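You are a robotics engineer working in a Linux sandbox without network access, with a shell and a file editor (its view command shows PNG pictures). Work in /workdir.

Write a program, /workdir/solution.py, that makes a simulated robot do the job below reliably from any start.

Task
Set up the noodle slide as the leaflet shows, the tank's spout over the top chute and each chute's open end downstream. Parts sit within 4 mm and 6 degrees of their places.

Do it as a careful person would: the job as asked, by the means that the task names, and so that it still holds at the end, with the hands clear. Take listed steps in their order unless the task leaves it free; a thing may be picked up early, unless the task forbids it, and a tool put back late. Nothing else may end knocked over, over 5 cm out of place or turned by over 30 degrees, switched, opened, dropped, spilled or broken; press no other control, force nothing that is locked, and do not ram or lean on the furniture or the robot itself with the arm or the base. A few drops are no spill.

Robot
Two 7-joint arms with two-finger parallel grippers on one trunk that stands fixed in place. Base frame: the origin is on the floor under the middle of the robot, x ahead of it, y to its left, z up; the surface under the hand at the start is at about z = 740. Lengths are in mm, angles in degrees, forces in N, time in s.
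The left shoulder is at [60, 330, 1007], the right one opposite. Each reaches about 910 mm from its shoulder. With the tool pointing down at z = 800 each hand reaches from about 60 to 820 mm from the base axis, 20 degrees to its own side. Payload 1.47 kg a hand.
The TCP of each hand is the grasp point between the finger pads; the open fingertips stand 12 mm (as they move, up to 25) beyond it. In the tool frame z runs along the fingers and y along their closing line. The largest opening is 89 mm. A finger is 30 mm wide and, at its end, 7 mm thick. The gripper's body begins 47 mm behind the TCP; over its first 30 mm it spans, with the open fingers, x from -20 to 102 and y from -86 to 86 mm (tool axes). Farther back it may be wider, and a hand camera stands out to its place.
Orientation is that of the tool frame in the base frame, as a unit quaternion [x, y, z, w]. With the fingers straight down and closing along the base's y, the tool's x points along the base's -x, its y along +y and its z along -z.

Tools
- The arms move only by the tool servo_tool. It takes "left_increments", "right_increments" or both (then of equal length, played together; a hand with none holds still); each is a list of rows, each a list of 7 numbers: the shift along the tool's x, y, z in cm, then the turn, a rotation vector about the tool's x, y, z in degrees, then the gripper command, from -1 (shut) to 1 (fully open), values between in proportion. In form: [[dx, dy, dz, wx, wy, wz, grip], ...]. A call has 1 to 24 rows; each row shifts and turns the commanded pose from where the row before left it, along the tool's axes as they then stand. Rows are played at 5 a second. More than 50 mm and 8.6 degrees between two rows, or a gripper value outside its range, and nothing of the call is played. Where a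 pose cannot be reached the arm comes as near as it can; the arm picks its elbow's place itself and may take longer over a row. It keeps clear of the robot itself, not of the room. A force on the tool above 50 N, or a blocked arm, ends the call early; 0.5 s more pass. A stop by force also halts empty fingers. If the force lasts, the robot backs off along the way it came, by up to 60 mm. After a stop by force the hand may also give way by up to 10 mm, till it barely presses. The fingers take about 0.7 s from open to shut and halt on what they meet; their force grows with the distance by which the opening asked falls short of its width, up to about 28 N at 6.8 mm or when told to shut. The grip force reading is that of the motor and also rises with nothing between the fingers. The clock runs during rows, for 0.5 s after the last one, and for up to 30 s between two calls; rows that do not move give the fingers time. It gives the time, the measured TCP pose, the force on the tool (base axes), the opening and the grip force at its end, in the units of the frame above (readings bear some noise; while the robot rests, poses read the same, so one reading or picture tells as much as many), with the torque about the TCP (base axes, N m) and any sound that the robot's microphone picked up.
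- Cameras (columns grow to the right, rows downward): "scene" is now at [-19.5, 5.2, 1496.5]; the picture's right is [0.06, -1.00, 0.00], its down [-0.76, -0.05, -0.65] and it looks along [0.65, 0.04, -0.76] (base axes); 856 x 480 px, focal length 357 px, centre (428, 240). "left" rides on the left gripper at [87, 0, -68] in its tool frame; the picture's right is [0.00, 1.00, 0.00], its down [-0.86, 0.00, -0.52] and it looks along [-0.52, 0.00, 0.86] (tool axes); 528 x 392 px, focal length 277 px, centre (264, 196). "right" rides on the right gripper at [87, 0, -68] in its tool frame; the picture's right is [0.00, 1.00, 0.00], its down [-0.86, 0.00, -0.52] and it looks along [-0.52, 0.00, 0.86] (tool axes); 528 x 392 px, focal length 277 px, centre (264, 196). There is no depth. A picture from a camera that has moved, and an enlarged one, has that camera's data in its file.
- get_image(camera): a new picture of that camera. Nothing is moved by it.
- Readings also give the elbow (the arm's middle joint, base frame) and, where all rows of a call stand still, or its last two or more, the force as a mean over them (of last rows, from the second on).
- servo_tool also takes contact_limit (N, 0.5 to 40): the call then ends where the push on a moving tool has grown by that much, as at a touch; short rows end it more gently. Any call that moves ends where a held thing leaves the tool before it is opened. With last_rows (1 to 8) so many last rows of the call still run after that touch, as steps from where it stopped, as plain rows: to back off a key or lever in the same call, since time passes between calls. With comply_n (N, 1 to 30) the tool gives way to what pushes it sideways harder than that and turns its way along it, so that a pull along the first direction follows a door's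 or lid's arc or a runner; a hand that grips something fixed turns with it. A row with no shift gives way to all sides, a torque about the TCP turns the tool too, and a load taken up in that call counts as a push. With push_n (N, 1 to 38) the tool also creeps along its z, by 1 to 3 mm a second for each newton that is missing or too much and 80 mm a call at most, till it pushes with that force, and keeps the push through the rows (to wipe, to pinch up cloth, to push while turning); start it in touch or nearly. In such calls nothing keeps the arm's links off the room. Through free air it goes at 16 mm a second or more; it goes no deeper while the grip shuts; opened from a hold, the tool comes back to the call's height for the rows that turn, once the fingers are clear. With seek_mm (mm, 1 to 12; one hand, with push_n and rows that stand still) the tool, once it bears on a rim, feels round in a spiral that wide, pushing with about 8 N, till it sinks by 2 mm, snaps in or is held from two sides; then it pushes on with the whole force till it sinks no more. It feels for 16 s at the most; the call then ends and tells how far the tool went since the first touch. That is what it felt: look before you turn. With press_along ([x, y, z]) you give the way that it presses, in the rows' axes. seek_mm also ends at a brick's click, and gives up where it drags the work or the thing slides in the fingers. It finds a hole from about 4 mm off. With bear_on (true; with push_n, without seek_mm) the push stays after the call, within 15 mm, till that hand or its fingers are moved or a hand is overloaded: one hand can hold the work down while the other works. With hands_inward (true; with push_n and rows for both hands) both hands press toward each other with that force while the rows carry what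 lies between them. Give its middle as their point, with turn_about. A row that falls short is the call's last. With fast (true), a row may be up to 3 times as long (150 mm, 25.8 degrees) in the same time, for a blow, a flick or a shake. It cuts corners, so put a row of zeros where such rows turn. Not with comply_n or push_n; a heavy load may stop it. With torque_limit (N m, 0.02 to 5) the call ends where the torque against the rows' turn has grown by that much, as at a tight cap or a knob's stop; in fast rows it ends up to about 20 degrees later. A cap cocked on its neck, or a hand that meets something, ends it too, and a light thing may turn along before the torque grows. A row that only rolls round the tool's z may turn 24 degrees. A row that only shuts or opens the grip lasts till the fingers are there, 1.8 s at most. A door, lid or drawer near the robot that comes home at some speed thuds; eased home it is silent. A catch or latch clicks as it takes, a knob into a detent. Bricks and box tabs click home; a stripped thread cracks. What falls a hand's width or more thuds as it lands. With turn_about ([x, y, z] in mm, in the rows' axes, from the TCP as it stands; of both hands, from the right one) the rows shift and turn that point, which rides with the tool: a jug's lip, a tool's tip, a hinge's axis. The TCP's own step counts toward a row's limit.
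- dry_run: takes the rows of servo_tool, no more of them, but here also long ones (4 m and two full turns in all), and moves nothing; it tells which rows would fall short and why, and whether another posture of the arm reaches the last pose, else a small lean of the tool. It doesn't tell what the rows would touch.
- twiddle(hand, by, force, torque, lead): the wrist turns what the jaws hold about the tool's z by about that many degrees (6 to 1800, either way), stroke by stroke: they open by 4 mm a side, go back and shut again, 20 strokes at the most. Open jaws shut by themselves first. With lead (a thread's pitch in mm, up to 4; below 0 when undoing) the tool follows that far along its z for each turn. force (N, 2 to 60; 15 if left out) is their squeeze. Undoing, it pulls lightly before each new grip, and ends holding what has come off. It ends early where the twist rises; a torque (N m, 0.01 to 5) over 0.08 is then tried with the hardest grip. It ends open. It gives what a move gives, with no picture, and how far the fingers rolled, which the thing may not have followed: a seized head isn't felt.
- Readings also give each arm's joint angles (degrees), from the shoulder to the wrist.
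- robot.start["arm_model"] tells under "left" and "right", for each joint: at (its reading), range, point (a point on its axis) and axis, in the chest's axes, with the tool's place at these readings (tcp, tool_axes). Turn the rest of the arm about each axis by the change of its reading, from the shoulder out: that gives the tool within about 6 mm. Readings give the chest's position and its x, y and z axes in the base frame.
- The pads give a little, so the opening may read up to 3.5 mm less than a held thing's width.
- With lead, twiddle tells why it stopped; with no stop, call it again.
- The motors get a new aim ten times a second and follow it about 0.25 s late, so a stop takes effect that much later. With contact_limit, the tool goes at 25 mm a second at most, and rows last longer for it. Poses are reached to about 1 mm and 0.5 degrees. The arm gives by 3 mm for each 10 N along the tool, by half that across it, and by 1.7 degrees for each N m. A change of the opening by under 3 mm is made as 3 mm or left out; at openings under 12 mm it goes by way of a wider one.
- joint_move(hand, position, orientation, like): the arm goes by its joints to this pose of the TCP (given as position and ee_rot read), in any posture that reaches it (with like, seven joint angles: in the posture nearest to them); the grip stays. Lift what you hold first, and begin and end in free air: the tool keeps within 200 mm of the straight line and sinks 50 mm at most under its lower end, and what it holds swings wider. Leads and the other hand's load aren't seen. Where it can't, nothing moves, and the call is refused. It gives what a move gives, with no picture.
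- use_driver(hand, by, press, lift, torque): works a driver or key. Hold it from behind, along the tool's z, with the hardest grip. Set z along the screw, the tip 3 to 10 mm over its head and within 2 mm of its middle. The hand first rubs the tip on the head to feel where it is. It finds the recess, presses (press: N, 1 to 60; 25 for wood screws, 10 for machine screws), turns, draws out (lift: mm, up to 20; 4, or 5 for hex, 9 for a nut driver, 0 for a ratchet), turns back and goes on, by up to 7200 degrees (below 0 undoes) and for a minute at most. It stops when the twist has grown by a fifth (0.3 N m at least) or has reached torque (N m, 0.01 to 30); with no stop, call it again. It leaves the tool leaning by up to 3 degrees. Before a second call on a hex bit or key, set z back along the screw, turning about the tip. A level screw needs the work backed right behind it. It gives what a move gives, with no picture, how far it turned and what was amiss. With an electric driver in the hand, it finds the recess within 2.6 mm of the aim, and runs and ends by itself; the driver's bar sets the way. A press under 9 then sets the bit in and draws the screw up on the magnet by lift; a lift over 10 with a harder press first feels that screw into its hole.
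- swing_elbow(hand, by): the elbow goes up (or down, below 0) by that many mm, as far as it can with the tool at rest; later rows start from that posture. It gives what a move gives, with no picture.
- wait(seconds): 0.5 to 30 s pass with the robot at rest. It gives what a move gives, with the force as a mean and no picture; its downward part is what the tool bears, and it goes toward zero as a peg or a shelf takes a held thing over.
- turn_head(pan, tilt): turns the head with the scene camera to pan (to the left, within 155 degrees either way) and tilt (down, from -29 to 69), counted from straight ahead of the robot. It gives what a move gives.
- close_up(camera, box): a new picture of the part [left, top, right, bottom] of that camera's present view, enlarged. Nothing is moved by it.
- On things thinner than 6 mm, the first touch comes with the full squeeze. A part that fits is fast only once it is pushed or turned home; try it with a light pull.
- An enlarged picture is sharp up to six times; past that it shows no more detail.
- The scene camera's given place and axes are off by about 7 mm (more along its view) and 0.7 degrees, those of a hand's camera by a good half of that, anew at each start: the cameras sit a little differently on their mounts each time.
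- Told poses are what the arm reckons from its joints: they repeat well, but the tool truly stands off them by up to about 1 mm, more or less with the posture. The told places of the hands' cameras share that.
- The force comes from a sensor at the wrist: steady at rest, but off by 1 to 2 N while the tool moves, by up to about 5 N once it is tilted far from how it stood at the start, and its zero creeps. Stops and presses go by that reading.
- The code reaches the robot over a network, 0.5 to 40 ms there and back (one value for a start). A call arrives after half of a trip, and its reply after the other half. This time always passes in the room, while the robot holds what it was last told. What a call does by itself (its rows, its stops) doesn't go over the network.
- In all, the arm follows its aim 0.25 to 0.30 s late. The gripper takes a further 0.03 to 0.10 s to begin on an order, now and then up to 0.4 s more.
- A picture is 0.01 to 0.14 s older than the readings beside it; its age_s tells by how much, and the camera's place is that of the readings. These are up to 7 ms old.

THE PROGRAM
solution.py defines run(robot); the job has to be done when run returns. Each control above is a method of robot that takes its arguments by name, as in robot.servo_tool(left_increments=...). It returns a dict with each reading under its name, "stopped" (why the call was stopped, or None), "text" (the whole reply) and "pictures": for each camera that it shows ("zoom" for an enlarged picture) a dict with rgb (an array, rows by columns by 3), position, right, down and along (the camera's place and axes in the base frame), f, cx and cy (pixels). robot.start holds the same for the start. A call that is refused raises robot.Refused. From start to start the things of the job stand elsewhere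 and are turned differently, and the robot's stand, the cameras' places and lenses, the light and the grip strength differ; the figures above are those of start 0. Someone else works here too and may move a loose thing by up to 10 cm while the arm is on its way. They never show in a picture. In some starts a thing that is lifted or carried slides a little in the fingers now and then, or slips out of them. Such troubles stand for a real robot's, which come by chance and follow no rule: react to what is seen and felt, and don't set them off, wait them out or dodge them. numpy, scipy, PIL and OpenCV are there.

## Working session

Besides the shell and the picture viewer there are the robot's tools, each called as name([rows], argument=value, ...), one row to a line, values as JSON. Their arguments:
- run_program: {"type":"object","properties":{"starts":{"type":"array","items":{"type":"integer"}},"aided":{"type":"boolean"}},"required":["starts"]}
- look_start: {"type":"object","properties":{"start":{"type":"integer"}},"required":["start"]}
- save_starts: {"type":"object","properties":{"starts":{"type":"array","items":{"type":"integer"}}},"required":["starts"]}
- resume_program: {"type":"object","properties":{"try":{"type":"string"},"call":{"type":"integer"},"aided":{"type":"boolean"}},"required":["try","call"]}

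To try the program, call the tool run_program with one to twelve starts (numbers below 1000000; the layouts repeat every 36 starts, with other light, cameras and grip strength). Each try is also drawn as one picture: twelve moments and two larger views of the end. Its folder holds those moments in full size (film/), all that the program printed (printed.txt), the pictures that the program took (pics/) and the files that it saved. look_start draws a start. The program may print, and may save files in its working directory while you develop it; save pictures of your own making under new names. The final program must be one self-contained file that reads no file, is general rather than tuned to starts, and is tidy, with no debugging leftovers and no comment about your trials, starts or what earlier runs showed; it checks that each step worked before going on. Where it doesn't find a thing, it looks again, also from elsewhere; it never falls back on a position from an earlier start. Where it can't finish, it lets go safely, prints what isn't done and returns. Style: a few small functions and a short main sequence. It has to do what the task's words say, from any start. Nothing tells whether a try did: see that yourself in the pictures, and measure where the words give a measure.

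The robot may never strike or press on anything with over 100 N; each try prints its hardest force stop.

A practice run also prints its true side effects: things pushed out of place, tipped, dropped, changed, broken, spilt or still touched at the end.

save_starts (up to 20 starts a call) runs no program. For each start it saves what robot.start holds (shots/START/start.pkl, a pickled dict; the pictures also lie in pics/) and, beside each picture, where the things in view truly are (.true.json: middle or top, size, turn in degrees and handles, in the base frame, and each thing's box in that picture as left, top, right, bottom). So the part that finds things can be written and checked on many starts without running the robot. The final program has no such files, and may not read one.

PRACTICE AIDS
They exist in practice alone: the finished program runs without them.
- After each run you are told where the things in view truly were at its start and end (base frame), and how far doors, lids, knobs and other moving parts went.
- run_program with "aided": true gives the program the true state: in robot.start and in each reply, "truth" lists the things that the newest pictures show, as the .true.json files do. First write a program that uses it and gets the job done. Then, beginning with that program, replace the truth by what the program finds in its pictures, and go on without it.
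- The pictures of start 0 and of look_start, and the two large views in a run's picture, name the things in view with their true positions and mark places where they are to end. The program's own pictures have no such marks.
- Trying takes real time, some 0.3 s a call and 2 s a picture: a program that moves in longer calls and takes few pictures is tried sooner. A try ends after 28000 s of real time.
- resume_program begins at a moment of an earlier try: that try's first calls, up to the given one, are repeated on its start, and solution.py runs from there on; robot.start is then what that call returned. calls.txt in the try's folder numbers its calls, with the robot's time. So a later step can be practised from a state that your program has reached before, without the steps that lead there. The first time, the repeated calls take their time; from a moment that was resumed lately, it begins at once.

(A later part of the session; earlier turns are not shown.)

View /workdir/pics/ends034.png

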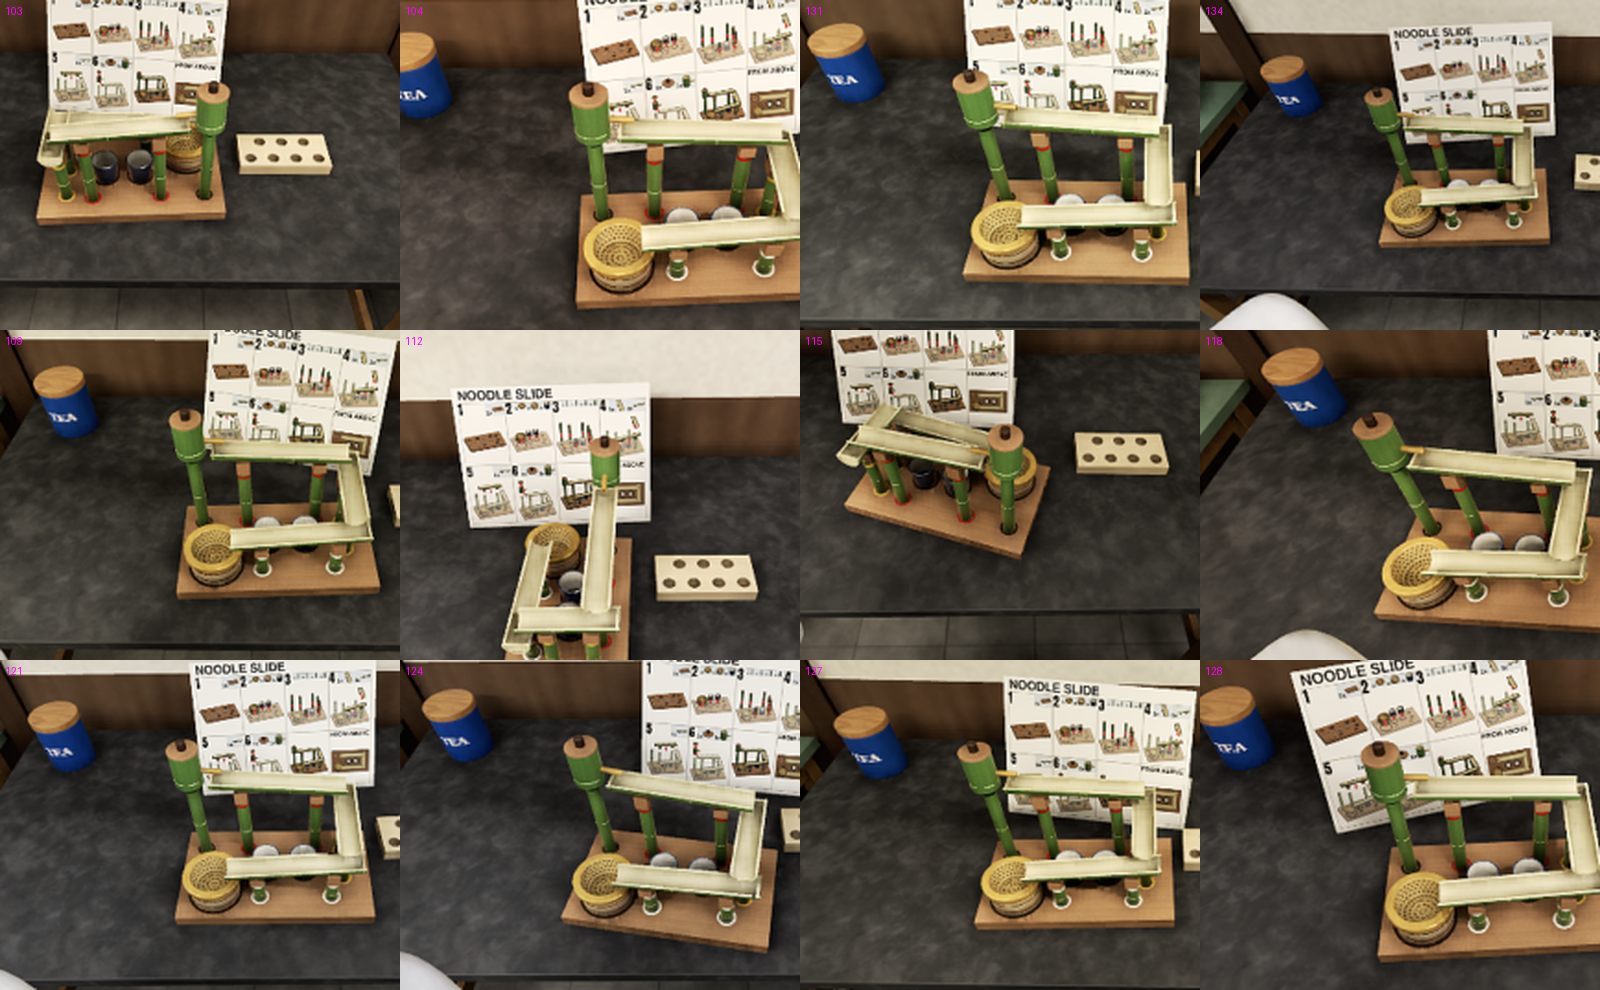

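```bash
cd /workdir && sed -n 620,1120p solution.py
```

```text
        for _ in range(4):
            outlier = (miss + slopes @ step) / np.maximum(reach * scale / 3, noise)
            weight = found / noise ** 2 / (1 + outlier ** 2) ** 2
            step = -np.linalg.solve(slopes.T @ (slopes * weight[:, None]) + np.diag(freedom[free] ** -2.0),
                                    slopes.T @ (weight * miss) + x[free] / freedom[free] ** 2)
        x[free] += step
    for m in matches:
        m.fits = m.found & (abs(m.misses(*place(x, m), x[-1])) < 0.6 + 0.6 * m.scale)
    return x[:-1]


def refit(views, thing, others, freedom, reaches=(10, 6, 3, 2, 1.2), axes=None, anchors=()):
    """The thing fitted to its edges, with how well the pictures bear it out.

    It may shift along and turn about the given axes: by default the base's, through its middle.
    The anchors are things that stand firm and by which the pictures are set right."""
    middle = frame(thing.middle)
    axes = middle if axes is None else axes
    own, local, back = matches_for(views, thing, others), inv(axes) @ thing.pose, inv(middle)
    if not own:
        return Thing(thing.kind, thing.pose, shift=np.eye(4))
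    firm = [m for anchor in anchors
            for m in matches_for(views, anchor, [t for t in (thing, *others) if t is not anchor])]
    cameras = list(dict.fromkeys(view.camera for view in views))

    def shift(x, camera):
        return middle @ nudge(x[6 + 6 * cameras.index(camera):][:6]) @ back

    def fitted_pose(x):
        return shift(x, cameras[0]) @ axes @ nudge(x[:6]) @ local

    def place(x, match):
        pose = fitted_pose(x) if match.thing is thing else match.thing.pose
        return pose, shift(x, match.view.camera) @ match.view.pose

    loose = bool(firm) or len({m.view.camera for m in own}) > 1
    x = solve(own + firm, place, np.r_[freedom, np.ravel([camera.slack for camera in cameras]) * loose], reaches)
    fits = np.concatenate([m.fits for m in own])
    fitted = Thing(thing.kind, fitted_pose(x), fits.mean(), len(fits), shift=shift(x, cameras[0]))
    fitted.colours = colours_seen(views, fitted, others)
    return fitted


def track(views, thing, *terms, **options):
    """As refit; but a chute looks much the same moved lengthwise or end for end, so a poor fit tries those too."""
    seen = refit(views, thing, *terms, **options)
    for yaw, margin in ((0, 0.05), (180, 0.15)):
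        if thing.kind in CHUTES and seen.likeness + margin < 0.9:
            turn = RIM @ frame(yaw=yaw) @ inv(RIM)
            starts = (thing.pose @ frame((shift, 0, 0)) @ turn for shift in range(-104, 105, 8))
            best = max((refit(views, Thing(thing.kind, start), *terms, **options) for start in starts),
                       key=lambda fit: fit.likeness)
            seen = best if best.likeness > 0.7 and best.beats(seen, margin) else seen
    return seen


def colours_seen(views, thing, others):
    """For each of the thing's colours that is in sight, how well its spots have it."""
    marks, room, seen = moved([thing.kind.spots], thing.pose, 1), Room([thing, *others]), {}
    for view in views:
        rows, columns, _ = view.pixels(marks[:, :3])
        facing = (marks[:, 3:6] * unit(view.pose[:3, 3] - marks[:, :3])).sum(1) > 0.25
        for i in np.flatnonzero(view.shows(marks[:, :3], room) & facing):
            seen.setdefault(marks[i, 6], []).append(view.likeness[int(marks[i, 6]), rows[i], columns[i]])
    return [np.mean(values) for values in seen.values() if len(values) > 2]


# ---------------------------------------------------------------- the arms

UPPER_ARM, FOREARM, WRIST_BACK, WRIST_ASIDE, WIDEST = 297.7, 351.2, 247.0, 76.0, 89.0
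HOVER = 70.0
REST_ANGLES = [-64, -15, 0, 102, 0, 93, 0]


class Trouble(Exception):
    """A step did not go as planned."""


def tool(at, yaw=0, pitch=0, roll=0):
    """Fingers down and the camera toward yaw; pitch swings the fingers toward the camera's side."""
    return frame(at, yaw, -pitch, 180 + roll)


def fingertip(opening):
    """How far the fingers reach beyond the TCP."""
    return np.sqrt(55 ** 2 - (opening / 2 - 9) ** 2) - 29.9


def hand_balls(opening, tip):
    """Spheres (x, y, z, radius) that make up the hand, in the tool's frame."""
    finger = [(x, 3.5, -3.5, 3.5) for x in (-12.5, -6, 0, 6, 12.5)]
    finger += [(x, 6.5, z, 6.5) for x, z in product((-9.5, 0, 9.5), (-14, -24, -34))]
    finger += [(x, y, z, 12) for x in (-6, 6) for y, z in ((12, -46), (20, -60), (29, -74))]
    finger = np.add(finger, (0, opening / 2, tip, 0))
    body = [(0, y, -67, 20) for y in (-32, -16, 0, 16, 32)] + [(0, y, z, 38) for y in (-14, 14) for z in (-100, -130)]
    body += [(0, 0, z, 48) for z in (-170, -205, -240)] + [(-43, y, z, 18) for y in (-6, 6) for z in (-93, -106)]
    body += [(90, 0, -78, 26), (68, 0, -115, 20), (48, 0, -148, 22)]
    return np.vstack([finger, finger * (1, -1, 1, 1), body])


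class Arm:
    def __init__(self, robot, side):
        self.robot, self.side, self.reply = robot, side, robot.start
        self.sign = 1 if side == "left" else -1
        self.shoulder = np.array([60.0, 330 * self.sign, 1007])
        self.rest = tool((230, 680 * self.sign, 1150), 64 * self.sign)
        self.camera = Camera(side, (1.5, 1.5, 1, 0.2, 0.2, 0.2))
        self.camera.balance(robot.start["pictures"][side])
        self.error = np.eye(4)  # from where the arm tells it is to where it is
        self.grip = 1.0
        self.load, self.held = None, None  # the thing it has taken, and that thing's pose in the tool's frame

    def reading(self, name):
        return np.array(self.reply[f"{self.side}_{name}"])

    @property
    def pose(self):
        told = frame(self.reading("position"))
        told[:3, :3] = Rotation.from_quat(self.reading("ee_rot")).as_matrix()
        return self.error @ told

    @property
    def opening(self):
        return float(self.reading("gripper_width"))

    @property
    def holding(self):
        return self.grip == -1 and self.opening > 3

    @property
    def awkward(self):
        """Whether the elbow has swung far round or the wrist has flipped."""
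        angles = self.reading("joint angles")
        return abs(angles[2]) > 80 or angles[5] < 0

    def wrist(self, poses):
        """Where the wrist stands from the shoulder, and the hand's twist from its middle position."""
        x, z = poses[..., :3, 0], poses[..., :3, 2]
        back = poses[..., :3, 3] - WRIST_BACK * z - self.shoulder
        out = unit(back * (1, 1, 0))
        aside = unit(out - z * (out * z).sum(-1, keepdims=True))
        twist = np.arctan2((np.cross(aside, x) * z).sum(-1), (aside * x).sum(-1))
        return back - WRIST_ASIDE * aside, np.degrees(twist)

    def elbow(self, wrist):
        """Where the raised elbow stands from the shoulder."""
        span = np.clip(norm(wrist, axis=-1, keepdims=True), 60, 648)
        along = (span ** 2 + UPPER_ARM ** 2 - FOREARM ** 2) / (2 * span)
        way = unit(wrist)
        return way * along + unit((0, 0, 1) - way * way[..., 2:]) * np.sqrt(UPPER_ARM ** 2 - along ** 2)

    def strain(self, poses):
        """How awkward each pose is; endless if it is out of reach."""
        wrist, twist = self.wrist(poses)
        span, out = norm(wrist, axis=-1), unit(wrist * (1, 1, 0))
        across = -self.sign * np.degrees(np.arctan2(wrist[..., 1], wrist[..., 0]))
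        sideways = abs(np.cross(out, poses[..., :3, 2])[..., 2])
        bend = np.degrees(np.arccos((unit(wrist - self.elbow(wrist)) * poses[..., :3, 2]).sum(-1)))
        cost = (0.05 * abs(twist) + 0.4 * np.maximum(abs(twist) - 100, 0) + 1.5 * np.maximum(22 - bend, 0)
                + 15 * sideways + 0.5 * np.maximum(across - 40, 0)
                + 0.3 * np.maximum(span - 600, 0) + 9 * np.maximum(span - 634, 0) + 0.3 * np.maximum(200 - span, 0))
        reached = (span < 642) & (span > 140) & (wrist[..., 0] > 0) & (abs(twist) < 140) & (across < 65)
        return np.where(reached, cost, np.inf)

    def balls(self, poses, opening, tip=None):
        """The spheres of the hand, the forearm and the wrist's motor, which stands out sideways, at each pose."""
        hand = hand_balls(opening, fingertip(opening) if tip is None else tip)
        wrist = self.wrist(poses)[0][:, None]
        forearm = self.shoulder + wrist + (self.elbow(wrist) - wrist) * np.linspace(0, 1, 6)[:, None]
        motor = forearm[:, :1] + unit(np.cross(wrist * (1, 1, 0), poses[:, None, :3, 2])) * [[-45], [45]]
        centres = np.concatenate([apply_all(poses, hand[:, :3]), forearm, motor], axis=1)
        return np.dstack([centres, np.tile(np.r_[hand[:, 3], [58] * 8], (len(poses), 1))])

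    def shadow(self):
        """The spheres of the whole arm as it stands."""
        joints = [(*self.shoulder + self.wrist(self.pose)[0], 58), (*self.reading("elbow"), 85), (*self.shoulder, 85)]
        return np.vstack([self.balls(self.pose[None], self.opening)[0],
                          *(np.linspace(a, b, 7) for a, b in pairwise(joints))])

    def clearance(self, poses, room, opening, tip=None):
        balls = self.balls(poses, opening, tip)
        return (room.distance(balls[..., :3]).reshape(balls.shape[:2]) - balls[..., 3]).min(1)

    def polar(self, pose):
        """Bearing, distance and height from the shoulder, then yaw from that bearing, pitch and roll."""
        x, y, z = pose[:3, 3] - self.shoulder
        yaw, pitch, roll = Rotation.from_matrix(pose[:3, :3]).as_euler("ZYX", degrees=True)
        return np.array([heading((x, y)), np.hypot(x, y), z, wrap(yaw - heading((x, y))), -pitch, wrap(roll - 180)])

    def within_reach(self, pose):
        """The pose, drawn in or pushed out as far as the arm needs."""
        out = unit((pose[:3, 3] - self.shoulder) * (1, 1, 0))
        for _ in range(4):
            span = norm(self.wrist(pose)[0])
            pose = frame(out * (np.clip(span, 140, 643) - span)) @ pose
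        return pose

    def sweep(self, start, end):
        """Poses that swing round the shoulder from start to end."""
        a, b = self.polar(start), self.polar(end)
        change = abs(b - a)
        steps = max(norm(change[:3] * (max(a[1], b[1]) / 57, 1, 1)) / 40,
                    norm([b[0] + b[3] - a[0] - a[3], *change[4:]]) / 7.5)
        path = []
        for bearing, distance, height, yaw, pitch, roll in np.linspace(a, b, 2 + int(steps))[1:]:
            at = self.shoulder + apply(frame(yaw=bearing), (distance, 0, height))
            path.append(self.within_reach(tool(at, bearing + yaw, pitch, roll)))
        return path

    def route(self, end, room, load=None, margin=35):
        """The lowest way up, across and down that keeps clear; load is points in the tool's frame."""
        start = self.pose
        for height in np.arange(max(start[2, 3], end[2, 3]), 1300, 20):
            corners = [start, raised(start, height - start[2, 3]), raised(end, height - end[2, 3]), end]
            legs = [self.sweep(a, b) for a, b in pairwise(corners)]
            across = np.array([legs[0][-1], *legs[1]])
            gap = self.clearance(across, room, self.opening).min()
            if load is not None:
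                gap = min(gap, room.distance(apply_all(across, load)).min())
            if gap > margin:
                return legs
        raise Trouble("there is no free way")

    def follow(self, path, step=48.0, **options):
        """Goes straight from pose to pose; tells whether nothing stopped it."""
        rows = []
        for a, b in pairwise([self.pose, *path]):
            change = as_six(inv(a) @ b)
            count = 1 + int(max(norm(change[:3]) / step, norm(change[3:]) / 8.4))
            for here, there in pairwise(nudge(change * i / count) for i in range(count + 1)):
                rows.append([*(as_six(inv(here) @ there) / (10, 10, 10, 1, 1, 1)).tolist(), self.grip])
        for i in range(0, len(rows), 24):
            self.reply = self.robot.servo_tool(**{f"{self.side}_increments": rows[i:i + 24]}, **options)
            if self.reply["stopped"]:
                return False
        return True

    def move(self, path, **options):
        if not self.follow(path, **options):
            raise Trouble(self.reply["stopped"])
        if norm(self.pose[:3, 3] - path[-1][:3, 3]) > 8:
            raise Trouble(f"the {self.side} arm fell short")

    def travel(self, end, room, load=None, margin=35):
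        for leg in self.route(end, room, load, margin):
            if norm(as_six(inv(self.pose) @ leg[-1])) > 2:
                self.move(leg)

    def settle(self, pose):
        """Brings the load to that pose, taking out what error is left after a move."""
        for _ in range(4):
            if norm(as_six(inv(self.pose @ self.held) @ pose) * (1, 1, 0.3, 1, 1, 1)) < 0.5:
                break
            self.move([pose @ inv(self.held)] * 2, step=12)

    def open_to(self, opening):
        self.grip = float(np.clip(2 * opening / WIDEST - 1, -1, 1))
        self.follow([self.pose])

    def rise(self):
        self.follow([self.within_reach(raised(self.pose, height)) for height in (8, 18, 30, 45, HOVER)])

    def unfold(self):
        """Goes from any posture to the rest, with the elbow up and every joint near its middle."""
        if self.pose[2, 3] < 1140:
            self.follow([raised(self.pose, 1180 - self.pose[2, 3])])
        self.reply = self.robot.joint_move(hand=self.side, position=self.rest[:3, 3].tolist(),
                                           orientation=Rotation.from_matrix(self.rest[:3, :3]).as_quat().tolist(),
                                           like=REST_ANGLES)

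    def park(self, room):
        with suppress(Trouble):
            self.travel(self.rest, room)
        if abs(self.reading("joint angles") - REST_ANGLES).max() > 25 or norm(self.pose[:3, 3] - self.rest[:3, 3]) > 8:
            with suppress(self.robot.Refused):
                self.unfold()

    def look(self, light=1.0):
        self.reply = self.robot.wait(seconds=0.5)
        picture = self.robot.get_image(camera=self.side)["pictures"][self.side]
        view = View(picture, self.camera, self.balls(self.pose[None], self.opening)[0])
        view.shift, view.light = self.error, light
        return view

    def look_from(self, pose, room):
        """Takes a picture from this pose, raised to well above all things."""
        pose = self.within_reach(raised(pose, max(1040 - pose[2, 3], 0)))
        while self.clearance(pose[None], room, self.opening)[0] < 40:
            pose = self.within_reach(raised(pose, 20))
        self.travel(pose, room)
        return self.look()

    def facing(self, point, yaw=0, pitch=0):
        """A tool pose at the point; yaw counts from the way there."""
        return tool(point, heading(point - self.shoulder) + yaw, pitch)


# ---------------------------------------------------------------- the leaflet

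@dataclass(eq=False)
class Place:
    """Where a part belongs in the board's frame, how far it sinks into its seat, and what it rests on."""
    kind: Kind
    pose: np.ndarray
    sink: float
    on: tuple = ()


def leaflet_steps():
    """The places in the leaflet's order; within a step the order is free."""
    foot = BOARD_TOP - 18
    black, *red, yellow_a, yellow_b, white_a, white_b = (Place(POSTS[c], frame((x, y, foot)), 18) for c, x, y in HOLES)

    def on_posts(kind, posts, yaw):
        shoulder = np.mean([post.pose[:3, 3] for post in posts], axis=0) + (0, 0, posts[0].kind.height - PEG)
        return Place(kind, frame(shoulder, yaw), PEG, posts)

    pail = Place(PAIL, frame((*PAIL_RING, BOARD_TOP)), 5)
    strainer = Place(STRAINER, raised(pail.pose, 19), 26, (pail,))
    cups = [Place(CUP, frame((*at, BOARD_TOP)), 5) for at in CUP_RINGS]
    tank = on_posts(TANK, (black,), 0)
    return [[pail], [strainer], cups, [white_a, white_b, black, yellow_a, yellow_b, *red],
            [on_posts(LONG_CHUTE, (white_a, white_b), 180)], [on_posts(SHORT_CHUTE, (yellow_a, yellow_b), -90)],
            [on_posts(LONG_CHUTE, tuple(red), 0)], [tank], [Place(LID, raised(tank.pose, 63), 7, (tank,))]]


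STEPS = leaflet_steps()
PLACES = [place for step in STEPS for place in step]


# ---------------------------------------------------------------- ways to hold the parts

@dataclass
class Grip:
    """How wide a part is between the pads, how far they open for it, and tool poses in its frame."""
    width: float
    opening: float
    holds: np.ndarray
    costs: np.ndarray


def grip_at(points, width, opening, depth, turns=(0,), rolls=(0,)):
    """The fingers reach past a point, best the first, by depth or, where there is no room for that, only just."""
    holds, costs = [], []
    pitches = (0, 12, 25, 38, 55, 70, 90, 110, -15, -30, -45)
    for point, turn, pitch, roll, shallow in product(points, turns, pitches, rolls, (False, True)):
        back = (10 * np.sign(pitch if pitch < 60 else pitch - 90), 0, 6) if shallow else (0, 0, depth)
        hold = frame(point, turn, roll=roll) @ tool((0, 0, 0), pitch=pitch)
        holds.append(hold @ frame(np.add(back, (0, 0, -fingertip(width)))))
        costs.append(0.3 * abs(pitch) + 1.5 * max(abs(pitch) - 30, 0) + 3 * abs(roll)
                     + 40 * shallow + 25 * (point != points[0]))
    return Grip(width, opening, np.array(holds), np.array(costs))


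def foot_grip(kind):
    """The fingers straddle a chute's foot, from below or from a side, and stop short of the trough."""
    holds = []
    for foot, turn, angle in product(kind.solids[-2:], (-90, 90), (0, 15, 30, 45, 60, 75, 90)):
        x, side = foot.pose[0, 3], np.sin(np.radians(angle))
        height = min(apply(RIM, (x, 0, -25.5))[2] - 16 * side, 14)
        for way in (-1, 1):
            tip = frame((x, 7 * way * side, height), roll=way * angle) @ frame(yaw=turn)
            holds.append(tip @ frame((0, 0, -fingertip(24))))
    return Grip(24, 44, np.array(holds), np.zeros(len(holds)))


def edge_grip():
    """The fingers take the lid by the edge of its disc, from any side."""
    holds = [frame((0, 0, 9.5), roll=angle) @ frame((0, 0, 8 - fingertip(54)), turn)
             for angle, turn in product(range(0, 360, 10), (-90, 90))]
    return Grip(54, 76, np.array(holds), np.zeros(len(holds)))


GRIPS = {PAIL: grip_at([(0, 47.4, 36)], 7, 32, 12), STRAINER: grip_at([(0, 46, 33)], 19, 42, 11),
         CUP: grip_at([(0, 0, 44)], 55, 76, 16), LID: grip_at([(0, 0, 22)], 16, 40, 7.5),
         TANK: grip_at([(0, 0, 56)], 52, 72, 18, range(0, 360, 15)),
         **{kind: grip_at([(0, 0, 42), (-40, 0, 45), (40, 0, 39)], 44, 64, 19, (0, 180), (0, -8, 8, -16, 16))
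            for kind in CHUTES},
         **{kind: foot_grip(kind) for kind in TOPPLED_CHUTES}, TOPPLED_LID: edge_grip(),
         **{kind: grip_at([(0, 0, kind.height - 25)], 24, 42, 18) for kind in POSTS.values()}}


def blind(kind):
    """Which holds put the hand's camera so straight over a post that it cannot see the foot."""
    return (norm(apply_all(GRIPS[kind].holds, [(87, 0, -68)])[:, 0, :2], axis=1) < 35) & (kind in POSTS.values())


def gaps(arm, poses, room, grip, opening):
    """How near the hand comes to things on its way down to each pose."""
    gap = np.full(len(poses), 99.0)
    for lift in (0, 15, 32, 50, HOVER):
        clear = gap > 1
        here = arm.clearance(raised(poses[clear], lift), room, opening, fingertip(grip.width))
        gap[clear] = np.minimum(gap[clear], here)
    return gap


def opening_at(arm, pose, thing, others):
    """The opening that the thing's grip asks for, or less where the fingers would come too near to another."""
    grip, room = GRIPS[thing.kind], Room(others)
    return max(np.arange(grip.opening, grip.width + 5, -1),
               key=lambda opening: min(gaps(arm, pose[None], room, grip, opening)[0], (opening - grip.width) / 2, 4))


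def ways(arm, thing, others, failures=(), held=None):
    """For each hold on the thing, or the one it is held by, the best tool pose to come down to, and its cost."""
    grip = GRIPS[thing.kind]
    holds, costs, lift = (grip.holds, grip.costs, HOVER) if held is None else (inv(held)[None], [0], HOVER / 2)
    spins = np.array([frame(yaw=yaw) for yaw in range(0, 1 if thing.kind.period else 360, 15)])
    poses = (thing.pose @ spins @ holds[:, None]).reshape(-1, 4, 4)
    costs = np.maximum(arm.strain(poses), arm.strain(raised(poses, lift))) + np.repeat(costs, len(spins)) / 2
    for failed in failures:
        costs += 30 * (abs(poses - failed)[:, :3, :3].max((1, 2)) < 0.3) * (norm(thing.middle - failed[:3, 3]) < 130)
    tried = np.flatnonzero(np.isfinite(costs) & (poses[:, 2, 2] < -0.3))
    in_the_way = held is None and not (thing.kind in TOPPLED and tilt(thing.pose) < 30)
    tried = tried[gaps(arm, poses[tried], Room([thing] * in_the_way), grip, grip.opening) > 1]
    room = Room([other for other in others if norm(other.middle - thing.middle) < other.kind.radius + 450])
    gap = np.zeros(len(poses))
    gap[tried] = gaps(arm, poses[tried], room, grip, grip.opening)
    tight = tried[gap[tried] < 3]
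    gap[tight] = np.minimum(gaps(arm, poses[tight], room, grip, grip.width + 6), 3)
    costs += 2 * np.maximum(12 - gap, 0) + 10 * np.maximum(5 - gap, 0) + np.where(gap > 1, 0, np.inf)
    best = costs.reshape(-1, len(spins)).argmin(1) + len(spins) * np.arange(len(holds))
    return poses[best], costs[best]


@dataclass
class Move:
    """An arm takes a thing at a tool pose and brings it to a goal, where it sinks so far into its seat."""
    cost: float
    arm: Arm
    thing: Thing
    take: np.ndarray
    goal: np.ndarray
    sink: float


def join(thing, takes, leaves, goal, sink):
    """The cheapest move made of each arm's ways to take the thing and to leave it."""
    moves = []
    for arm in takes:
        costs = takes[arm][1] + leaves[arm][1]
        moves.append(Move(costs.min(), arm, thing, takes[arm][0][costs.argmin()], goal, sink))
    return min(moves, key=lambda move: move.cost)


# ---------------------------------------------------------------- knowing the table

FIXTURES = [BOARD, LEAFLET, RACK, TIN]
SEARCH_ORDER = [*FIXTURES, *CHUTES, PAIL, STRAINER, CUP, *list(POSTS.values())[::-1], TANK, LID]
LOOKOUTS = [("right", 750, -280), ("right", 680, -500), ("left", 720, 480), ("right", 470, -380), ("left", 450, 520),
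            ("left", 750, 100), ("right", 400, 0)]


def overlaps(thing, others):
    """Whether the thing would stand where the others do; the rack may not even reach into one."""
    points, share = (RACK.skin, 0.1) if thing.kind is RACK else (thing.kind.spots[:, :3], 0.4)
    return np.mean(Room(others).distance(apply(thing.pose, points), table=False) < 2) > share


def resting(thing, shift):
    """The freedom of a thing that rests and may be off sideways by about that much."""
    if tilt(thing.pose) > 4:
        return shift, shift, 2, 2, 2, shift / 2
    return shift, shift, 0.5, 0, 0, shift / 2 * bool(thing.kind.period)


def lying(kind, pitch=0, roll=0, spin=0):
    """The pose of a leaning part that touches the level z = 0, with its middle over the origin."""
    lean = frame(pitch=pitch, roll=roll) @ frame((0, 0, -kind.height / 2), spin)
    return raised(lean, -apply(lean, kind.skin)[:, 2].min())


def tumbles(kind):
    """The ways in which a dropped part may stand, lean or lie on a level; each with all its turns about the upright."""
    if kind is TOPPLED_LID:
        leans, step = product([0], (140, 180), [0]), 15
    elif kind in TOPPLED_CHUTES:
        leans, step = product([0], (85, 115, 148, 180, -148, -115, -85), [0]), 5
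    elif kind in CHUTES:
        leans, step = product((0, -10, 10), (0, -20, 20), [0]), 5
    elif kind in POSTS.values():
        leans, step = product((0, 10, 18, 40, 60, 72, 82, 90, 98, 108, 120), [0], [0]), 6
    else:
        leans, step = product((0, 10, 24, 88), [0], range(0, kind.period or 1, 45)), 15
    for pitch, roll, spin in leans:
        lean = lying(kind, pitch, roll, spin)
        yield [frame(yaw=yaw) @ lean for yaw in range(0, 360 if pitch or kind.period else 1, step)]


def misplacement(thing, pose):
    """How far, in mm and in degrees, the thing is from that pose."""
    axes = (2, 0) if thing.kind.period else (2,)
    return (norm(thing.middle - Thing(thing.kind, pose).middle),
            max(angle_between(thing.pose[:3, axis], pose[:3, axis]) for axis in axes))


def fit_hand_cameras(views, start):
    """The board, fitted from this pose on together with the error of each hand's camera."""
    def place(x, match):
        own = x[6:15] if match.view.camera.name == "left" else x[15:24]
```

```bash
cd /workdir && sed -n 1120,1690p solution.py
```

```text
        own = x[6:15] if match.view.camera.name == "left" else x[15:24]
        return start @ nudge(x[:6]), frame(own[6:]) @ match.view.told @ nudge(own[:6])

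    matches = matches_for(views, Thing(BOARD, start), [])
    freedom = (15, 15, 0, 0, 0, 2, *(4, 4, 4, 0.4, 0.4, 0.4, 0.7, 0.7, 0.7) * 2)
    x = solve(matches, place, freedom, (25, 16, 10, 6, 3, 2, 1.2))
    board = Thing(BOARD, start @ nudge(x[:6]), np.mean([m.fits.mean() for m in matches]))
    return board, {"left": nudge(x[6:12]), "right": nudge(x[15:21])}


class Bench:
    """The robot, and what it knows of the things on the table."""

    def __init__(self, robot):
        self.robot, self.things, self.failures = robot, [], []
        self.arms = {side: Arm(robot, side) for side in ("left", "right")}
        self.camera = Camera("scene", (0.7, 0.7, 0.5, 0, 0, 0.1))
        self.camera.balance(robot.start["pictures"]["scene"])
        self.overview = None
        self.ground = []  # points where things have stood, so there is table between them

    def all(self, kind):
        return [thing for thing in self.things if thing.kind is kind]

    def others(self, thing):
        return [other for other in self.things if other is not thing]

    @property
    def board(self):
        return self.all(BOARD)[0]

    def missing(self, kind):
        known = sum(kind in (thing.kind, thing.kind.upright) for thing in self.things)
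        return max(sum(place.kind is kind for place in PLACES), 1) - known

    def occupant(self, place):
        """The part that sits in this place, if any."""
        for thing, board in product(self.all(place.kind), self.all(BOARD)):
            pose = board.pose @ place.pose
            if thing.kind in CHUTES:  # the pegs fix it lengthwise better than pictures can tell
                pose = pose @ frame((np.clip(apply(inv(pose), thing.pose[:3, 3])[0], -5, 5), 0, 0))
            shift, turn = misplacement(thing, pose)
            if shift < 3.3 and turn < 4:
                return thing
        return None

    def seat(self, place):
        """The place's pose, following the parts that it rests on."""
        pose = self.board.pose @ place.pose
        for support in filter(self.occupant, place.on):
            top = (0, 0, support.kind.height)
            off = apply(self.occupant(support).pose, top) - apply(self.board.pose @ support.pose, top)
            pose = frame(off * (1, 1, 0) / len(place.on)) @ pose
        return pose

    def occupants(self, places):
        return list(filter(None, map(self.occupant, places)))

    def set_posts(self):
        return self.occupants(place for place in PLACES if place.kind in POSTS.values())

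    def anchors(self, thing):
        """The board and the posts in it, by which a picture of this thing can be set right."""
        near = [post for post in self.set_posts() if post is not thing and norm(post.middle - thing.middle) < 160]
        return [self.board, *near]

    def close_up(self, point, zoom=1000):
        """A part of the scene camera's view, with zoom as its focal length."""
        half = self.overview.size / 2 * self.overview.focal / zoom
        centre = np.clip(self.overview.project(np.array(point, float)), half, self.overview.size - half)
        reply = self.robot.close_up(camera="scene", box=np.r_[centre - half, centre + half].astype(int).tolist())
        return View(reply["pictures"]["zoom"], self.camera, np.vstack([arm.shadow() for arm in self.arms.values()]))

    def tiles(self):
        return [self.close_up((x, y, z)) for (x, z), y in product(((430, TABLE), (780, 840)), (-390, 60, 510))]

    def park(self):
        for arm in self.arms.values():
            arm.park(Room(self.things))

    def lookouts(self):
        """Pictures by the hands' cameras, one place after another."""
        for side, x, y in LOOKOUTS:
            arm = self.use(self.arms[side])
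            pose = arm.facing(np.array((x, y, TABLE)), pitch=25) @ frame((130, 0, -290))
            with suppress(Trouble):
                yield arm.look_from(pose, Room(self.things))

    def use(self, arm):
        """Gets the other arm out of the way, and this one out of an awkward posture."""
        for other in self.arms.values():
            if other is not arm or arm.awkward:
                other.park(Room(self.things))
        return arm

    def find_board(self):
        """The board as the head's camera shows it."""
        loose, turns = (20, 20, 10, 1, 1, 5), [frame(yaw=yaw) for yaw in range(0, 360, 4)]
        for view in chain([self.overview], self.lookouts()):
            for pose in guesses(view, BOARD, turns, grid(300, 500, 8, (600, 60, TABLE)), 4):
                seen = refit([view], Thing(BOARD, pose), [], loose)
                seen = refit([self.close_up(seen.middle, 1300)], seen, [], loose)
                if seen.support > 0.65:
                    return seen
        raise Trouble("the board is not to be found")

    def calibrate_hands(self):
        """Learns where the board is and how the hands' cameras sit on their mounts by turning each over it."""
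        board, room = self.board, Room(self.things)
        views = [self.use(arm).look_from(arm.facing(board.middle + (-20, 30 * arm.sign, 0), yaw * arm.sign), room)
                 for arm in self.arms.values() for yaw in (110, 0, -110)]
        trials = (fit_hand_cameras(views, frame(shift) @ board.pose) for shift in grid(45, 45, 15))
        best = max(trials, key=lambda trial: trial[0].support)[0]
        seen, errors = fit_hand_cameras(views, best.pose)
        if seen.support < 0.6:
            raise Trouble("the hands' cameras do not show the board where the head's camera does")
        board.pose = seen.pose
        for side, arm in self.arms.items():
            arm.camera.error = errors[side]

    def get_ready(self):
        """Clears the view, finds the board and sets the three cameras right by it."""
        for arm in self.arms.values():
            arm.unfold()
        self.robot.turn_head(pan=0, tilt=50)
        self.overview = View(self.robot.get_image(camera="scene")["pictures"]["scene"], self.camera)
        seen = self.find_board()
        self.things = [Thing(BOARD, frame((*seen.pose[:2, 3], TABLE), heading(seen.pose[:3, 0])))]
        self.search(LEAFLET, [self.overview], [self.overview])
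        self.calibrate_hands()
        self.camera.error = inv(self.overview.told) @ self.board.pose @ inv(seen.pose) @ self.overview.told
        self.things = [self.board]

    def footholds(self, step):
        """Free points all over the table; on the board and in the rack where they lie over those."""
        points = grid(420, 760, step, (650, 60, TABLE))
        for thing in self.things:
            near = np.flatnonzero(abs(points[:, :2] - thing.pose[:2, 3]).max(1) < thing.kind.radius)
            inside = near[Room([thing]).distance(points[near] * (1, 1, 0) + (0, 0, TABLE + 22), table=False) < 4]
            if thing.kind in (BOARD, RACK):
                points[inside, 2] += BOARD_TOP if thing.kind is BOARD else RACK_FLOOR
            else:
                points = np.delete(points, inside, axis=0)
        return points

    def standing(self, kind, views):
        """Guesses for a thing that stands upright."""
        turns = [frame(yaw=yaw) for yaw in range(0, kind.period or 1, 6)]
        step, gap = (4, 3) if kind.radius < 50 else (6, 5)
        footholds, count = self.footholds(step), 8 if kind.period else 5
        for view in views:
            for pose in guesses(view, kind, turns, footholds, count, self.things, gap):
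                if kind in CHUTES:
                    fine = [frame(yaw=heading(pose[:3, 0]) + yaw + flip)
                            for yaw in range(-6, 7, 2) for flip in (0, 180)]
                    yield from guesses(view, kind, fine, np.float32(apply(pose, grid(45, 7.5, 2.5))), 2, gap=2.5)
                else:
                    yield pose

    def fallen(self, kind, views):
        """Guesses for a part that has come down on the table, the board or the rack."""
        floors = [(thing, thing.kind.height) for thing in self.all(BOARD) + self.all(RACK)]
        floors += [(rack, RACK_FLOOR) for rack in self.all(RACK) if kind in POSTS.values()]
        tops = [apply(thing.pose, grid(*thing.kind.solids[0].half[:2], 5, (0, 0, z))) for thing, z in floors]
        levels = np.float32(np.vstack([grid(330, 720, 5, (560, 60, TABLE)), *tops]))
        views = [view.without(self.all(LEAFLET) + self.set_posts()) for view in views]
        poses = [pose for view, turns in product(views, tumbles(kind))
                 for pose in guesses(view, kind, turns, levels, 3, self.things, 3)]

        def agreement(pose):
            return sum(rough_scores(view, kind, frame(-pose[:3, 3]) @ pose, pose[None, :3, 3], 3)[0] for view in views)

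        poses = {pose.round(1).tobytes(): pose for pose in poses if not overlaps(Thing(kind, pose), self.things)}
        return sorted(poses.values(), key=agreement)[-20:]

    def search(self, kind, views, fresh, fallen=False):
        """Looks for missing things of this kind in the fresh pictures, and judges them by all."""
        freedom = (8, 8, 6, 6, 6, 6) if fallen else (8, 8, 0.3, 0, 0, 5 * bool(kind.period))
        reaches = (12, 8, 4, 2, 1.2) if fallen else (8, 4, 2, 1.2)
        least = 0.33 if fallen or kind in FIXTURES else 0.7 if kind in CHUTES else 0.45
        models = [kind, *(model for model in TOPPLED if fallen and model.upright is kind)]
        alike = [*CHUTES, *TOPPLED_CHUTES] if kind in CHUTES else [kind]
        while self.missing(kind):
            known = [thing for thing in self.things if thing.kind in alike]
            dimmed = {view: view.without(known) if known else view for view in views}
            hunches = [Thing(model, pose) for model in models
                       for pose in (self.fallen if fallen else self.standing)(model, [dimmed[view] for view in fresh])]
            hunches += [Thing(kind, board.pose @ place.pose) for board, place in product(self.all(BOARD), PLACES)
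                        if place.kind is kind]
            found = [refit(list(dimmed.values()), thing, self.things, freedom, reaches)
                     for thing in hunches if not overlaps(thing, self.things)]
            best = max((thing for thing in found if not overlaps(thing, self.things)),
                       key=lambda t: t.certainty, default=None)
            if best is None or best.certainty < least:
                return
            self.things.append(best)

    def check(self, views):
        """Forgets the things that are no longer where they were; one that bears another is judged by that."""
        places = {self.occupant(place): place for place in PLACES}
        for thing in sorted(self.things, key=lambda thing: -thing.pose[2, 3]):
            if any(places.get(thing) in place.on for part, place in places.items() if part in self.things):
                continue
            seen = track(views, thing, self.others(thing), resting(thing, 4), (5, 3, 2, 1.2))
            if seen.in_sight >= 40 and seen.likeness < 0.25:
                self.things.remove(thing)
            elif seen.certainty > 0.5 and norm(seen.middle - thing.middle) > (7.5 if thing in places else 3.5):
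                thing.pose = seen.pose

    def survey(self, views=()):
        """Brings the knowledge of the table up to date, looking from further places while a part is missing."""
        self.park()
        tiles = self.tiles()
        views = [*tiles, *views]
        self.check(tiles)
        for fresh in chain([views[:]], ([view] for view in self.lookouts())):
            views += [view for view in fresh if view not in views]
            for kind in filter(self.missing, SEARCH_ORDER):
                self.search(kind, views, fresh)
            if not any(self.missing(kind) for kind in SEARCH_ORDER if kind is not TIN):
                break
        for kind in SEARCH_ORDER[len(FIXTURES):]:
            self.search(kind, views, views, fallen=True)
        if not self.all(BOARD):
            raise Trouble("the board is not to be found")
        self.ground += [thing.pose[:2, 3] for thing in self.things]


# ---------------------------------------------------------------- choosing the next move

def options(bench, thing, instead_of):
    return {arm: ways(arm, thing, bench.others(instead_of), bench.failures) for arm in bench.arms.values()}


def free_spots(bench, thing, near, lean=np.eye(4), turn=90):
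    """Poses on the table, among the other things, where the thing could be set down; the nearest first."""
    hull, room = cv2.convexHull(np.float32(bench.ground)), Room(bench.others(thing))
    points = [p for p in grid(300, 600, 40, (550, 0, TABLE)) if cv2.pointPolygonTest(hull, p[:2].tolist(), True) > 0]
    poses = (frame(p, yaw) @ lean for p in sorted(points, key=lambda p: norm(p[:2] - near[:2]))
             for yaw in range(0, thing.kind.period or 1, turn))
    for pose in poses:
        plan = apply(pose, thinned(thing.kind.skin, 150)) * (1, 1, 0)
        if min(room.distance(plan + (0, 0, TABLE + z), table=False).min() for z in (10, 60)) > 30:
            yield pose


def detours(bench, thing, takes, leaves):
    """Moves to spots on the table from where the thing can go on; a fallen post may first be laid down handily."""
    for pose in islice(free_spots(bench, thing, (400, 0)), 0, 48, 3):
        between = options(bench, Thing(thing.kind, pose), thing)
        move = join(thing, takes, between, pose, 0)
        move.cost += join(thing, between, leaves, pose, 0).cost + 30
        yield move
    if thing.kind in POSTS.values() and tilt(thing.pose) > 30:
        for pose in islice(free_spots(bench, thing, (400, 0), lying(thing.kind, 90)), 0, 24, 3):
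            move = join(thing, takes, options(bench, Thing(thing.kind, pose), thing), pose, 0)
            move.cost += 300
            yield move


def rightings(bench, thing):
    """Moves that roll a toppled part till it will fall upright or, on the way to that, into another resting pose."""
    def rolled(roll):
        spots = [pose for way in (-1, 1)
                 for pose in free_spots(bench, thing, (450, 0), lying(thing.kind, roll=way * roll), 30)]
        return [(pose, options(bench, Thing(thing.kind, pose), thing)) for pose in spots[::len(spots) // 300 + 1]]

    steepest, halfway = (55, 140) if thing.kind is TOPPLED_LID else (25, 90)
    takes, ends = options(bench, thing, thing), rolled(steepest)
    yield from (join(thing, takes, leaves, pose, 0) for pose, leaves in ends)
    for pose, between in rolled(halfway):
        move = join(thing, takes, between, pose, 0)
        move.cost += min((join(thing, between, leaves, end, 0).cost for end, leaves in ends), default=np.inf) + 30
        yield move


def astray(thing):
    return tilt(thing.pose) > 10 or thing.pose[2, 3] > TABLE + 15


def uppermost(thing, parts):
    """Of the parts that hang over a thing and would be swept off by lifting it, one that lies free itself."""
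    column = np.vstack([apply(raised(thing.pose, z), thing.kind.skin) for z in range(20, 280, 10)])
    for part in sorted(parts, key=lambda part: -part.middle[2]):
        if part.middle[2] > thing.middle[2] and Room([part]).distance(column, table=False).min() < 2:
            return uppermost(part, parts) or part
    return None


def clearing(bench, thing):
    """The best move that puts a part out of the way, on the table."""
    takes = options(bench, thing, thing)
    return cheapest(detours(bench, thing, takes, takes), thing)


def cheapest(moves, thing):
    best = min(moves, key=lambda move: move.cost, default=None)
    if best is None or not np.isfinite(best.cost):
        raise Trouble(f"no hand can move the {thing.kind.name} as it should go")
    return best


def placing(bench, open_places, loose):
    """The best move that fills one of the places: straight there or, if no arm can do that well, part of the way."""
    takes, plans = {thing: options(bench, thing, thing) for thing in loose}, []
    for (number, place), thing in product(enumerate(open_places), loose):
        if thing.kind is place.kind:
            leaves = options(bench, Thing(place.kind, bench.seat(place)), thing)
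            leaves = {arm: (poses, costs + 100 * blind(place.kind)) for arm, (poses, costs) in leaves.items()}
            move = join(thing, takes[thing], leaves, bench.seat(place), place.sink)
            move.cost += 6 * number
            plans.append((move, leaves))
    plans.sort(key=lambda plan: plan[0].cost - 100 * astray(plan[0].thing))
    moves = [plans[0][0]]
    for thing, leaves in [(move.thing, leaves) for move, leaves in plans if min(move.cost, moves[0].cost) > 65][:2]:
        moves += detours(bench, thing, takes[thing], leaves)
    return cheapest(moves, moves[0].thing)


def choose(bench, step):
    """The next move for a step; before it, a toppled part is set upright and a part in the way is taken off."""
    moves = [move for kind in TOPPLED for thing in bench.all(kind) for move in rightings(bench, thing)]
    if any(np.isfinite(move.cost) for move in moves):
        return min(moves, key=lambda move: move.cost)
    placed, later = bench.occupants(PLACES), bench.occupants(PLACES[PLACES.index(step[-1]) + 1:])
    open_places = [place for place in step if not bench.occupant(place)]
    loose = [thing for thing in bench.things if thing.kind in {p.kind for p in open_places} and thing not in placed]
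    if not loose:
        raise Trouble(f"no {open_places[0].kind.name} is to be found")
    for thing in [Thing(place.kind, bench.seat(place)) for place in open_places] + loose:
        if cover := uppermost(thing, later):
            return clearing(bench, cover)
    return placing(bench, open_places, loose)


# ---------------------------------------------------------------- moving a part

SHADE = 0.35  # how much light may be left under the hand


def follow_thing(bench, arm, thing, freedom, least):
    """Fits a resting thing anew in the hand's picture, where it must show with the least likeness."""
    seen = track([arm.look(SHADE)], thing, bench.others(thing), resting(thing, freedom))
    doubts = sum(norm(thing.middle - failed[:3, 3]) < 130 for failed in bench.failures)
    if seen.in_sight >= 12 and seen.likeness < least / (1 + doubts):
        bench.things.remove(thing)
        raise Trouble(f"the {thing.kind.name} is not where it was")
    shift, turn = misplacement(seen, thing.pose)
    if shift > 3 * freedom or turn > 45:
        bench.things.remove(thing)
        raise Trouble(f"the {thing.kind.name} has moved")
    if seen.likeness > 0.3:
        thing.pose = seen.pose


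def take(bench, move):
    """Takes the thing and lifts it clear."""
    arm, thing, grip = bench.use(move.arm), move.thing, GRIPS[move.thing.kind]
    hold, opening = inv(thing.pose) @ move.take, opening_at(arm, move.take, thing, bench.others(thing))
    arm.open_to(opening)
    arm.travel(raised(move.take, HOVER), Room(bench.things))
    follow_thing(bench, arm, thing, 6, 0.33)
    arm.move([raised(thing.pose @ hold, 48), thing.pose @ hold], step=10, contact_limit=6)
    follow_thing(bench, arm, thing, 2, 0.15)
    if abs((inv(arm.pose) @ thing.pose @ hold)[1, 3]) > 1:
        arm.move([thing.pose @ hold] * 2, step=5)
    arm.open_to(0)
    if abs(arm.opening - grip.width) > 4.5:
        arm.open_to(opening)
        raise Trouble(f"the fingers did not close on the {thing.kind.name}")
    arm.load, arm.held = thing, inv(arm.pose) @ thing.pose
    arm.move([raised(arm.pose, 32)], step=10)


def both_views(bench, arm, thing):
    """Pictures of the thing by the hand's camera and by the head's."""
    return [arm.look(SHADE), bench.close_up(thing.middle, 1400 if thing.kind.radius > 70 else 1800)]


def fit_load(views, thing, hand, others, anchors):
    """The held thing fitted to the pictures; it may have slid down, or swung or rolled between the pads."""
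    by_rim, chute = thing.kind in (PAIL, STRAINER), thing.kind in CHUTES
    axes = frame(hand[:3, 3] - thing.pose[:3, 3]) @ thing.pose if chute else hand

    def fit(freedom, slide=0, swing=0, roll=0):
        start = Thing(thing.kind, raised(axes, -slide) @ frame(pitch=swing, roll=roll) @ inv(axes) @ thing.pose)
        return (refit if slide or roll else track)(views, start, others, freedom, (6, 4, 3, 2, 1.2), axes, anchors)

    play = 4 if by_rim else 2 if chute else 0.4
    tight = (1.5, 1.5, 2, play, 2, 1.5) if by_rim else (2, 0.7, 2, play, 1.5, 0.6)
    seen = fit(tight)
    for other in [fit(tight, slide=6), *(fit(tight, roll=roll) for roll in (-10, 10) if chute)]:
        seen = other if other.beats(seen, 0.04) else seen
    for slide, swing in product((3, 13, 24), (0, 7, -7, 15, -15, 25, -25, 38, -38)):
        if seen.likeness > 0.5:
            break
        other = fit((3, 2, 3, play, 4, 2) if by_rim else (3, 0.8, 3, play, 4, 1), slide, swing)
        seen = other if other.likeness > 0.4 and other.beats(seen, 0.1) else seen
    return seen


def measure_load(bench, arm):
    """Finds how the thing now sits in the fingers, and where the hand is over the board."""
    thing, arm.error = arm.load, np.eye(4)
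    thing.pose = arm.pose @ arm.held
    views = both_views(bench, arm, thing)
    if not arm.holding:
        raise Trouble(f"the {thing.kind.name} slipped out")
    if thing.kind is TOPPLED_LID:  # held by its edge, it shows too little to be measured
        return
    seen = fit_load(views, thing, arm.pose, bench.others(thing), bench.anchors(thing))
    if seen.likeness < 0.12:
        raise Trouble(f"the {thing.kind.name} is not seen in the hand")
    arm.error = seen.shift
    thing.pose, arm.held = seen.pose, inv(arm.pose) @ seen.pose


def carry(bench, arm, goal, height):
    """Brings the load to that height over its goal; returns the goal, turned as suits the hand if it is round."""
    thing, others = arm.load, bench.others(arm.load)
    (pose,), (cost,) = ways(arm, Thing(thing.kind, goal), others, held=arm.held)
    if not np.isfinite(cost):
        raise Trouble(f"the {thing.kind.name} cannot be set down as it is held")
    arm.travel(raised(pose, height), Room(others), apply(arm.held, thing.kind.skin), 20)
    return pose @ arm.held


def line_up(bench, arm, goal, height):
    """Holds the load straight over its goal, as the pictures show it."""
    for _ in range(5):
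        measure_load(bench, arm)
        shift, turn = misplacement(arm.load, raised(goal, height))
        if shift > 15 or turn > 10:
            goal = carry(bench, arm, goal, height)
            continue
        arm.settle(raised(goal, height))
        if shift < 2 and turn < 1.5:
            break
    return goal


def seat(bench, arm, goal, sink):
    """Lowers the load till it rests at its goal; where it catches on a rim, lifts it and aims a little aside."""
    thing, goal = arm.load, carry(bench, arm, goal, sink + 12)
    for attempt in range(8):
        goal = line_up(bench, arm, goal, sink + 6)
        aim = frame(apply(frame(yaw=137 * attempt), (0.45 * max(attempt - 1, 0), 0, 0))) @ goal @ inv(arm.held)
        arm.follow([raised(aim, sink + 4), raised(aim, -4)], step=2.2, contact_limit=5)
        if not arm.holding:
            raise Trouble(f"the {thing.kind.name} slipped out")
        height = (arm.pose @ arm.held - goal)[2, 3]
        if height < (0.4 * sink or 12):
            thing.pose = goal
            return
        arm.move([raised(arm.pose, sink + 6 - height)], step=10)
    raise Trouble(f"the {thing.kind.name} does not go into its seat")


def let_go(bench, arm):
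    arm.open_to(opening_at(arm, arm.pose, arm.load, bench.others(arm.load)))
    if arm.load.kind in TOPPLED:
        arm.follow([arm.pose @ frame((0, 0, -35))], step=5, contact_limit=6)
    arm.load, arm.error = None, np.eye(4)
    arm.rise()


def transfer(bench, move):
    arm, thing = move.arm, move.thing
    take(bench, move)
    measure_load(bench, arm)
    seat(bench, arm, move.goal, move.sink)
    let_go(bench, arm)
    if thing.kind in TOPPLED:
        bench.things.remove(thing)
        bench.survey()
    else:
        confirm(bench, arm, thing)


def confirm(bench, arm, thing):
    """Looks whether the thing stays where the hand has left it."""
    freedom = (2, 2, 2, 2, 2, 2 * bool(thing.kind.period))
    views = both_views(bench, arm, thing)
    seen = track(views, thing, bench.others(thing), freedom, (5, 3, 2, 1.2), anchors=bench.anchors(thing))
    if seen.likeness < 0.3:
        bench.things.remove(thing)
        raise Trouble(f"the {thing.kind.name} did not stay")
    thing.pose = seen.pose


def set_aside(bench, arm):
    """Stands the load on a free spot of the table."""
    thing = arm.load
    if arm.awkward:
        arm.unfold()
    for pose in islice(free_spots(bench, thing, thing.middle, turn=45), 240):
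        if ways(arm, Thing(thing.kind, pose), bench.others(thing), held=arm.held)[1][0] < 60:
            return seat(bench, arm, pose, 0)
    raise Trouble(f"there is no spot for the {thing.kind.name}")


def lay_down(bench, arm):
    """Lowers the load, however it is held, till it touches the table at a free spot."""
    thing = arm.load
    for spot in islice(free_spots(bench, thing, (450, 300 * arm.sign)), 1):
        with suppress(Trouble):
            above = arm.facing(spot[:3, 3] + (0, 0, 2 * thing.kind.radius + thing.kind.height))
            arm.travel(above, Room(bench.others(thing)), apply(arm.held, thing.kind.skin), 20)
    arm.follow([raised(arm.pose, TABLE - arm.pose[2, 3])], step=5, contact_limit=4)


def free_hand(bench, arm):
    """Sets down whatever the hand still holds, and draws the hand up."""
    arm.follow([arm.pose])
    if not arm.load:
        return arm.rise()
    if arm.holding:
        with suppress(Trouble, bench.robot.Refused):
            set_aside(bench, arm)
            return let_go(bench, arm)
    if arm.holding:
        lay_down(bench, arm)
    bench.things.remove(arm.load)
    return let_go(bench, arm)


# ---------------------------------------------------------------- the job

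def next_step(bench):
    return next((step for step in STEPS if not all(map(bench.occupant, step))), None)


def build(bench):
    """Makes move after move in the leaflet's order, looking the table over after a mishap and at the end."""
    bench.survey()
    fruitless, most = 0, 0
    while next_step(bench) and fruitless < 14:
        move = None
        try:
            move = choose(bench, next_step(bench))
            transfer(bench, move)
            if not next_step(bench):
                bench.survey()
        except (Trouble, bench.robot.Refused) as trouble:
            print(trouble)
            fruitless += 1 if move else 6
            if move:
                bench.failures.append(move.take)
                free_hand(bench, move.arm)
            bench.survey([move.arm.look()] if move else [])
        placed = len(bench.occupants(PLACES))
        fruitless, most = 0 if placed > most else fruitless + 1, max(most, placed)


def run(robot):
    bench = Bench(robot)
    try:
        bench.get_ready()
        build(bench)
    except (Trouble, robot.Refused) as trouble:
        print(trouble)
    bench.park()
    undone = [place.kind.name for place in PLACES if not bench.occupant(place)]
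    print("Not in place: " + ", ".join(undone) if undone else "The noodle slide is set up.")
```

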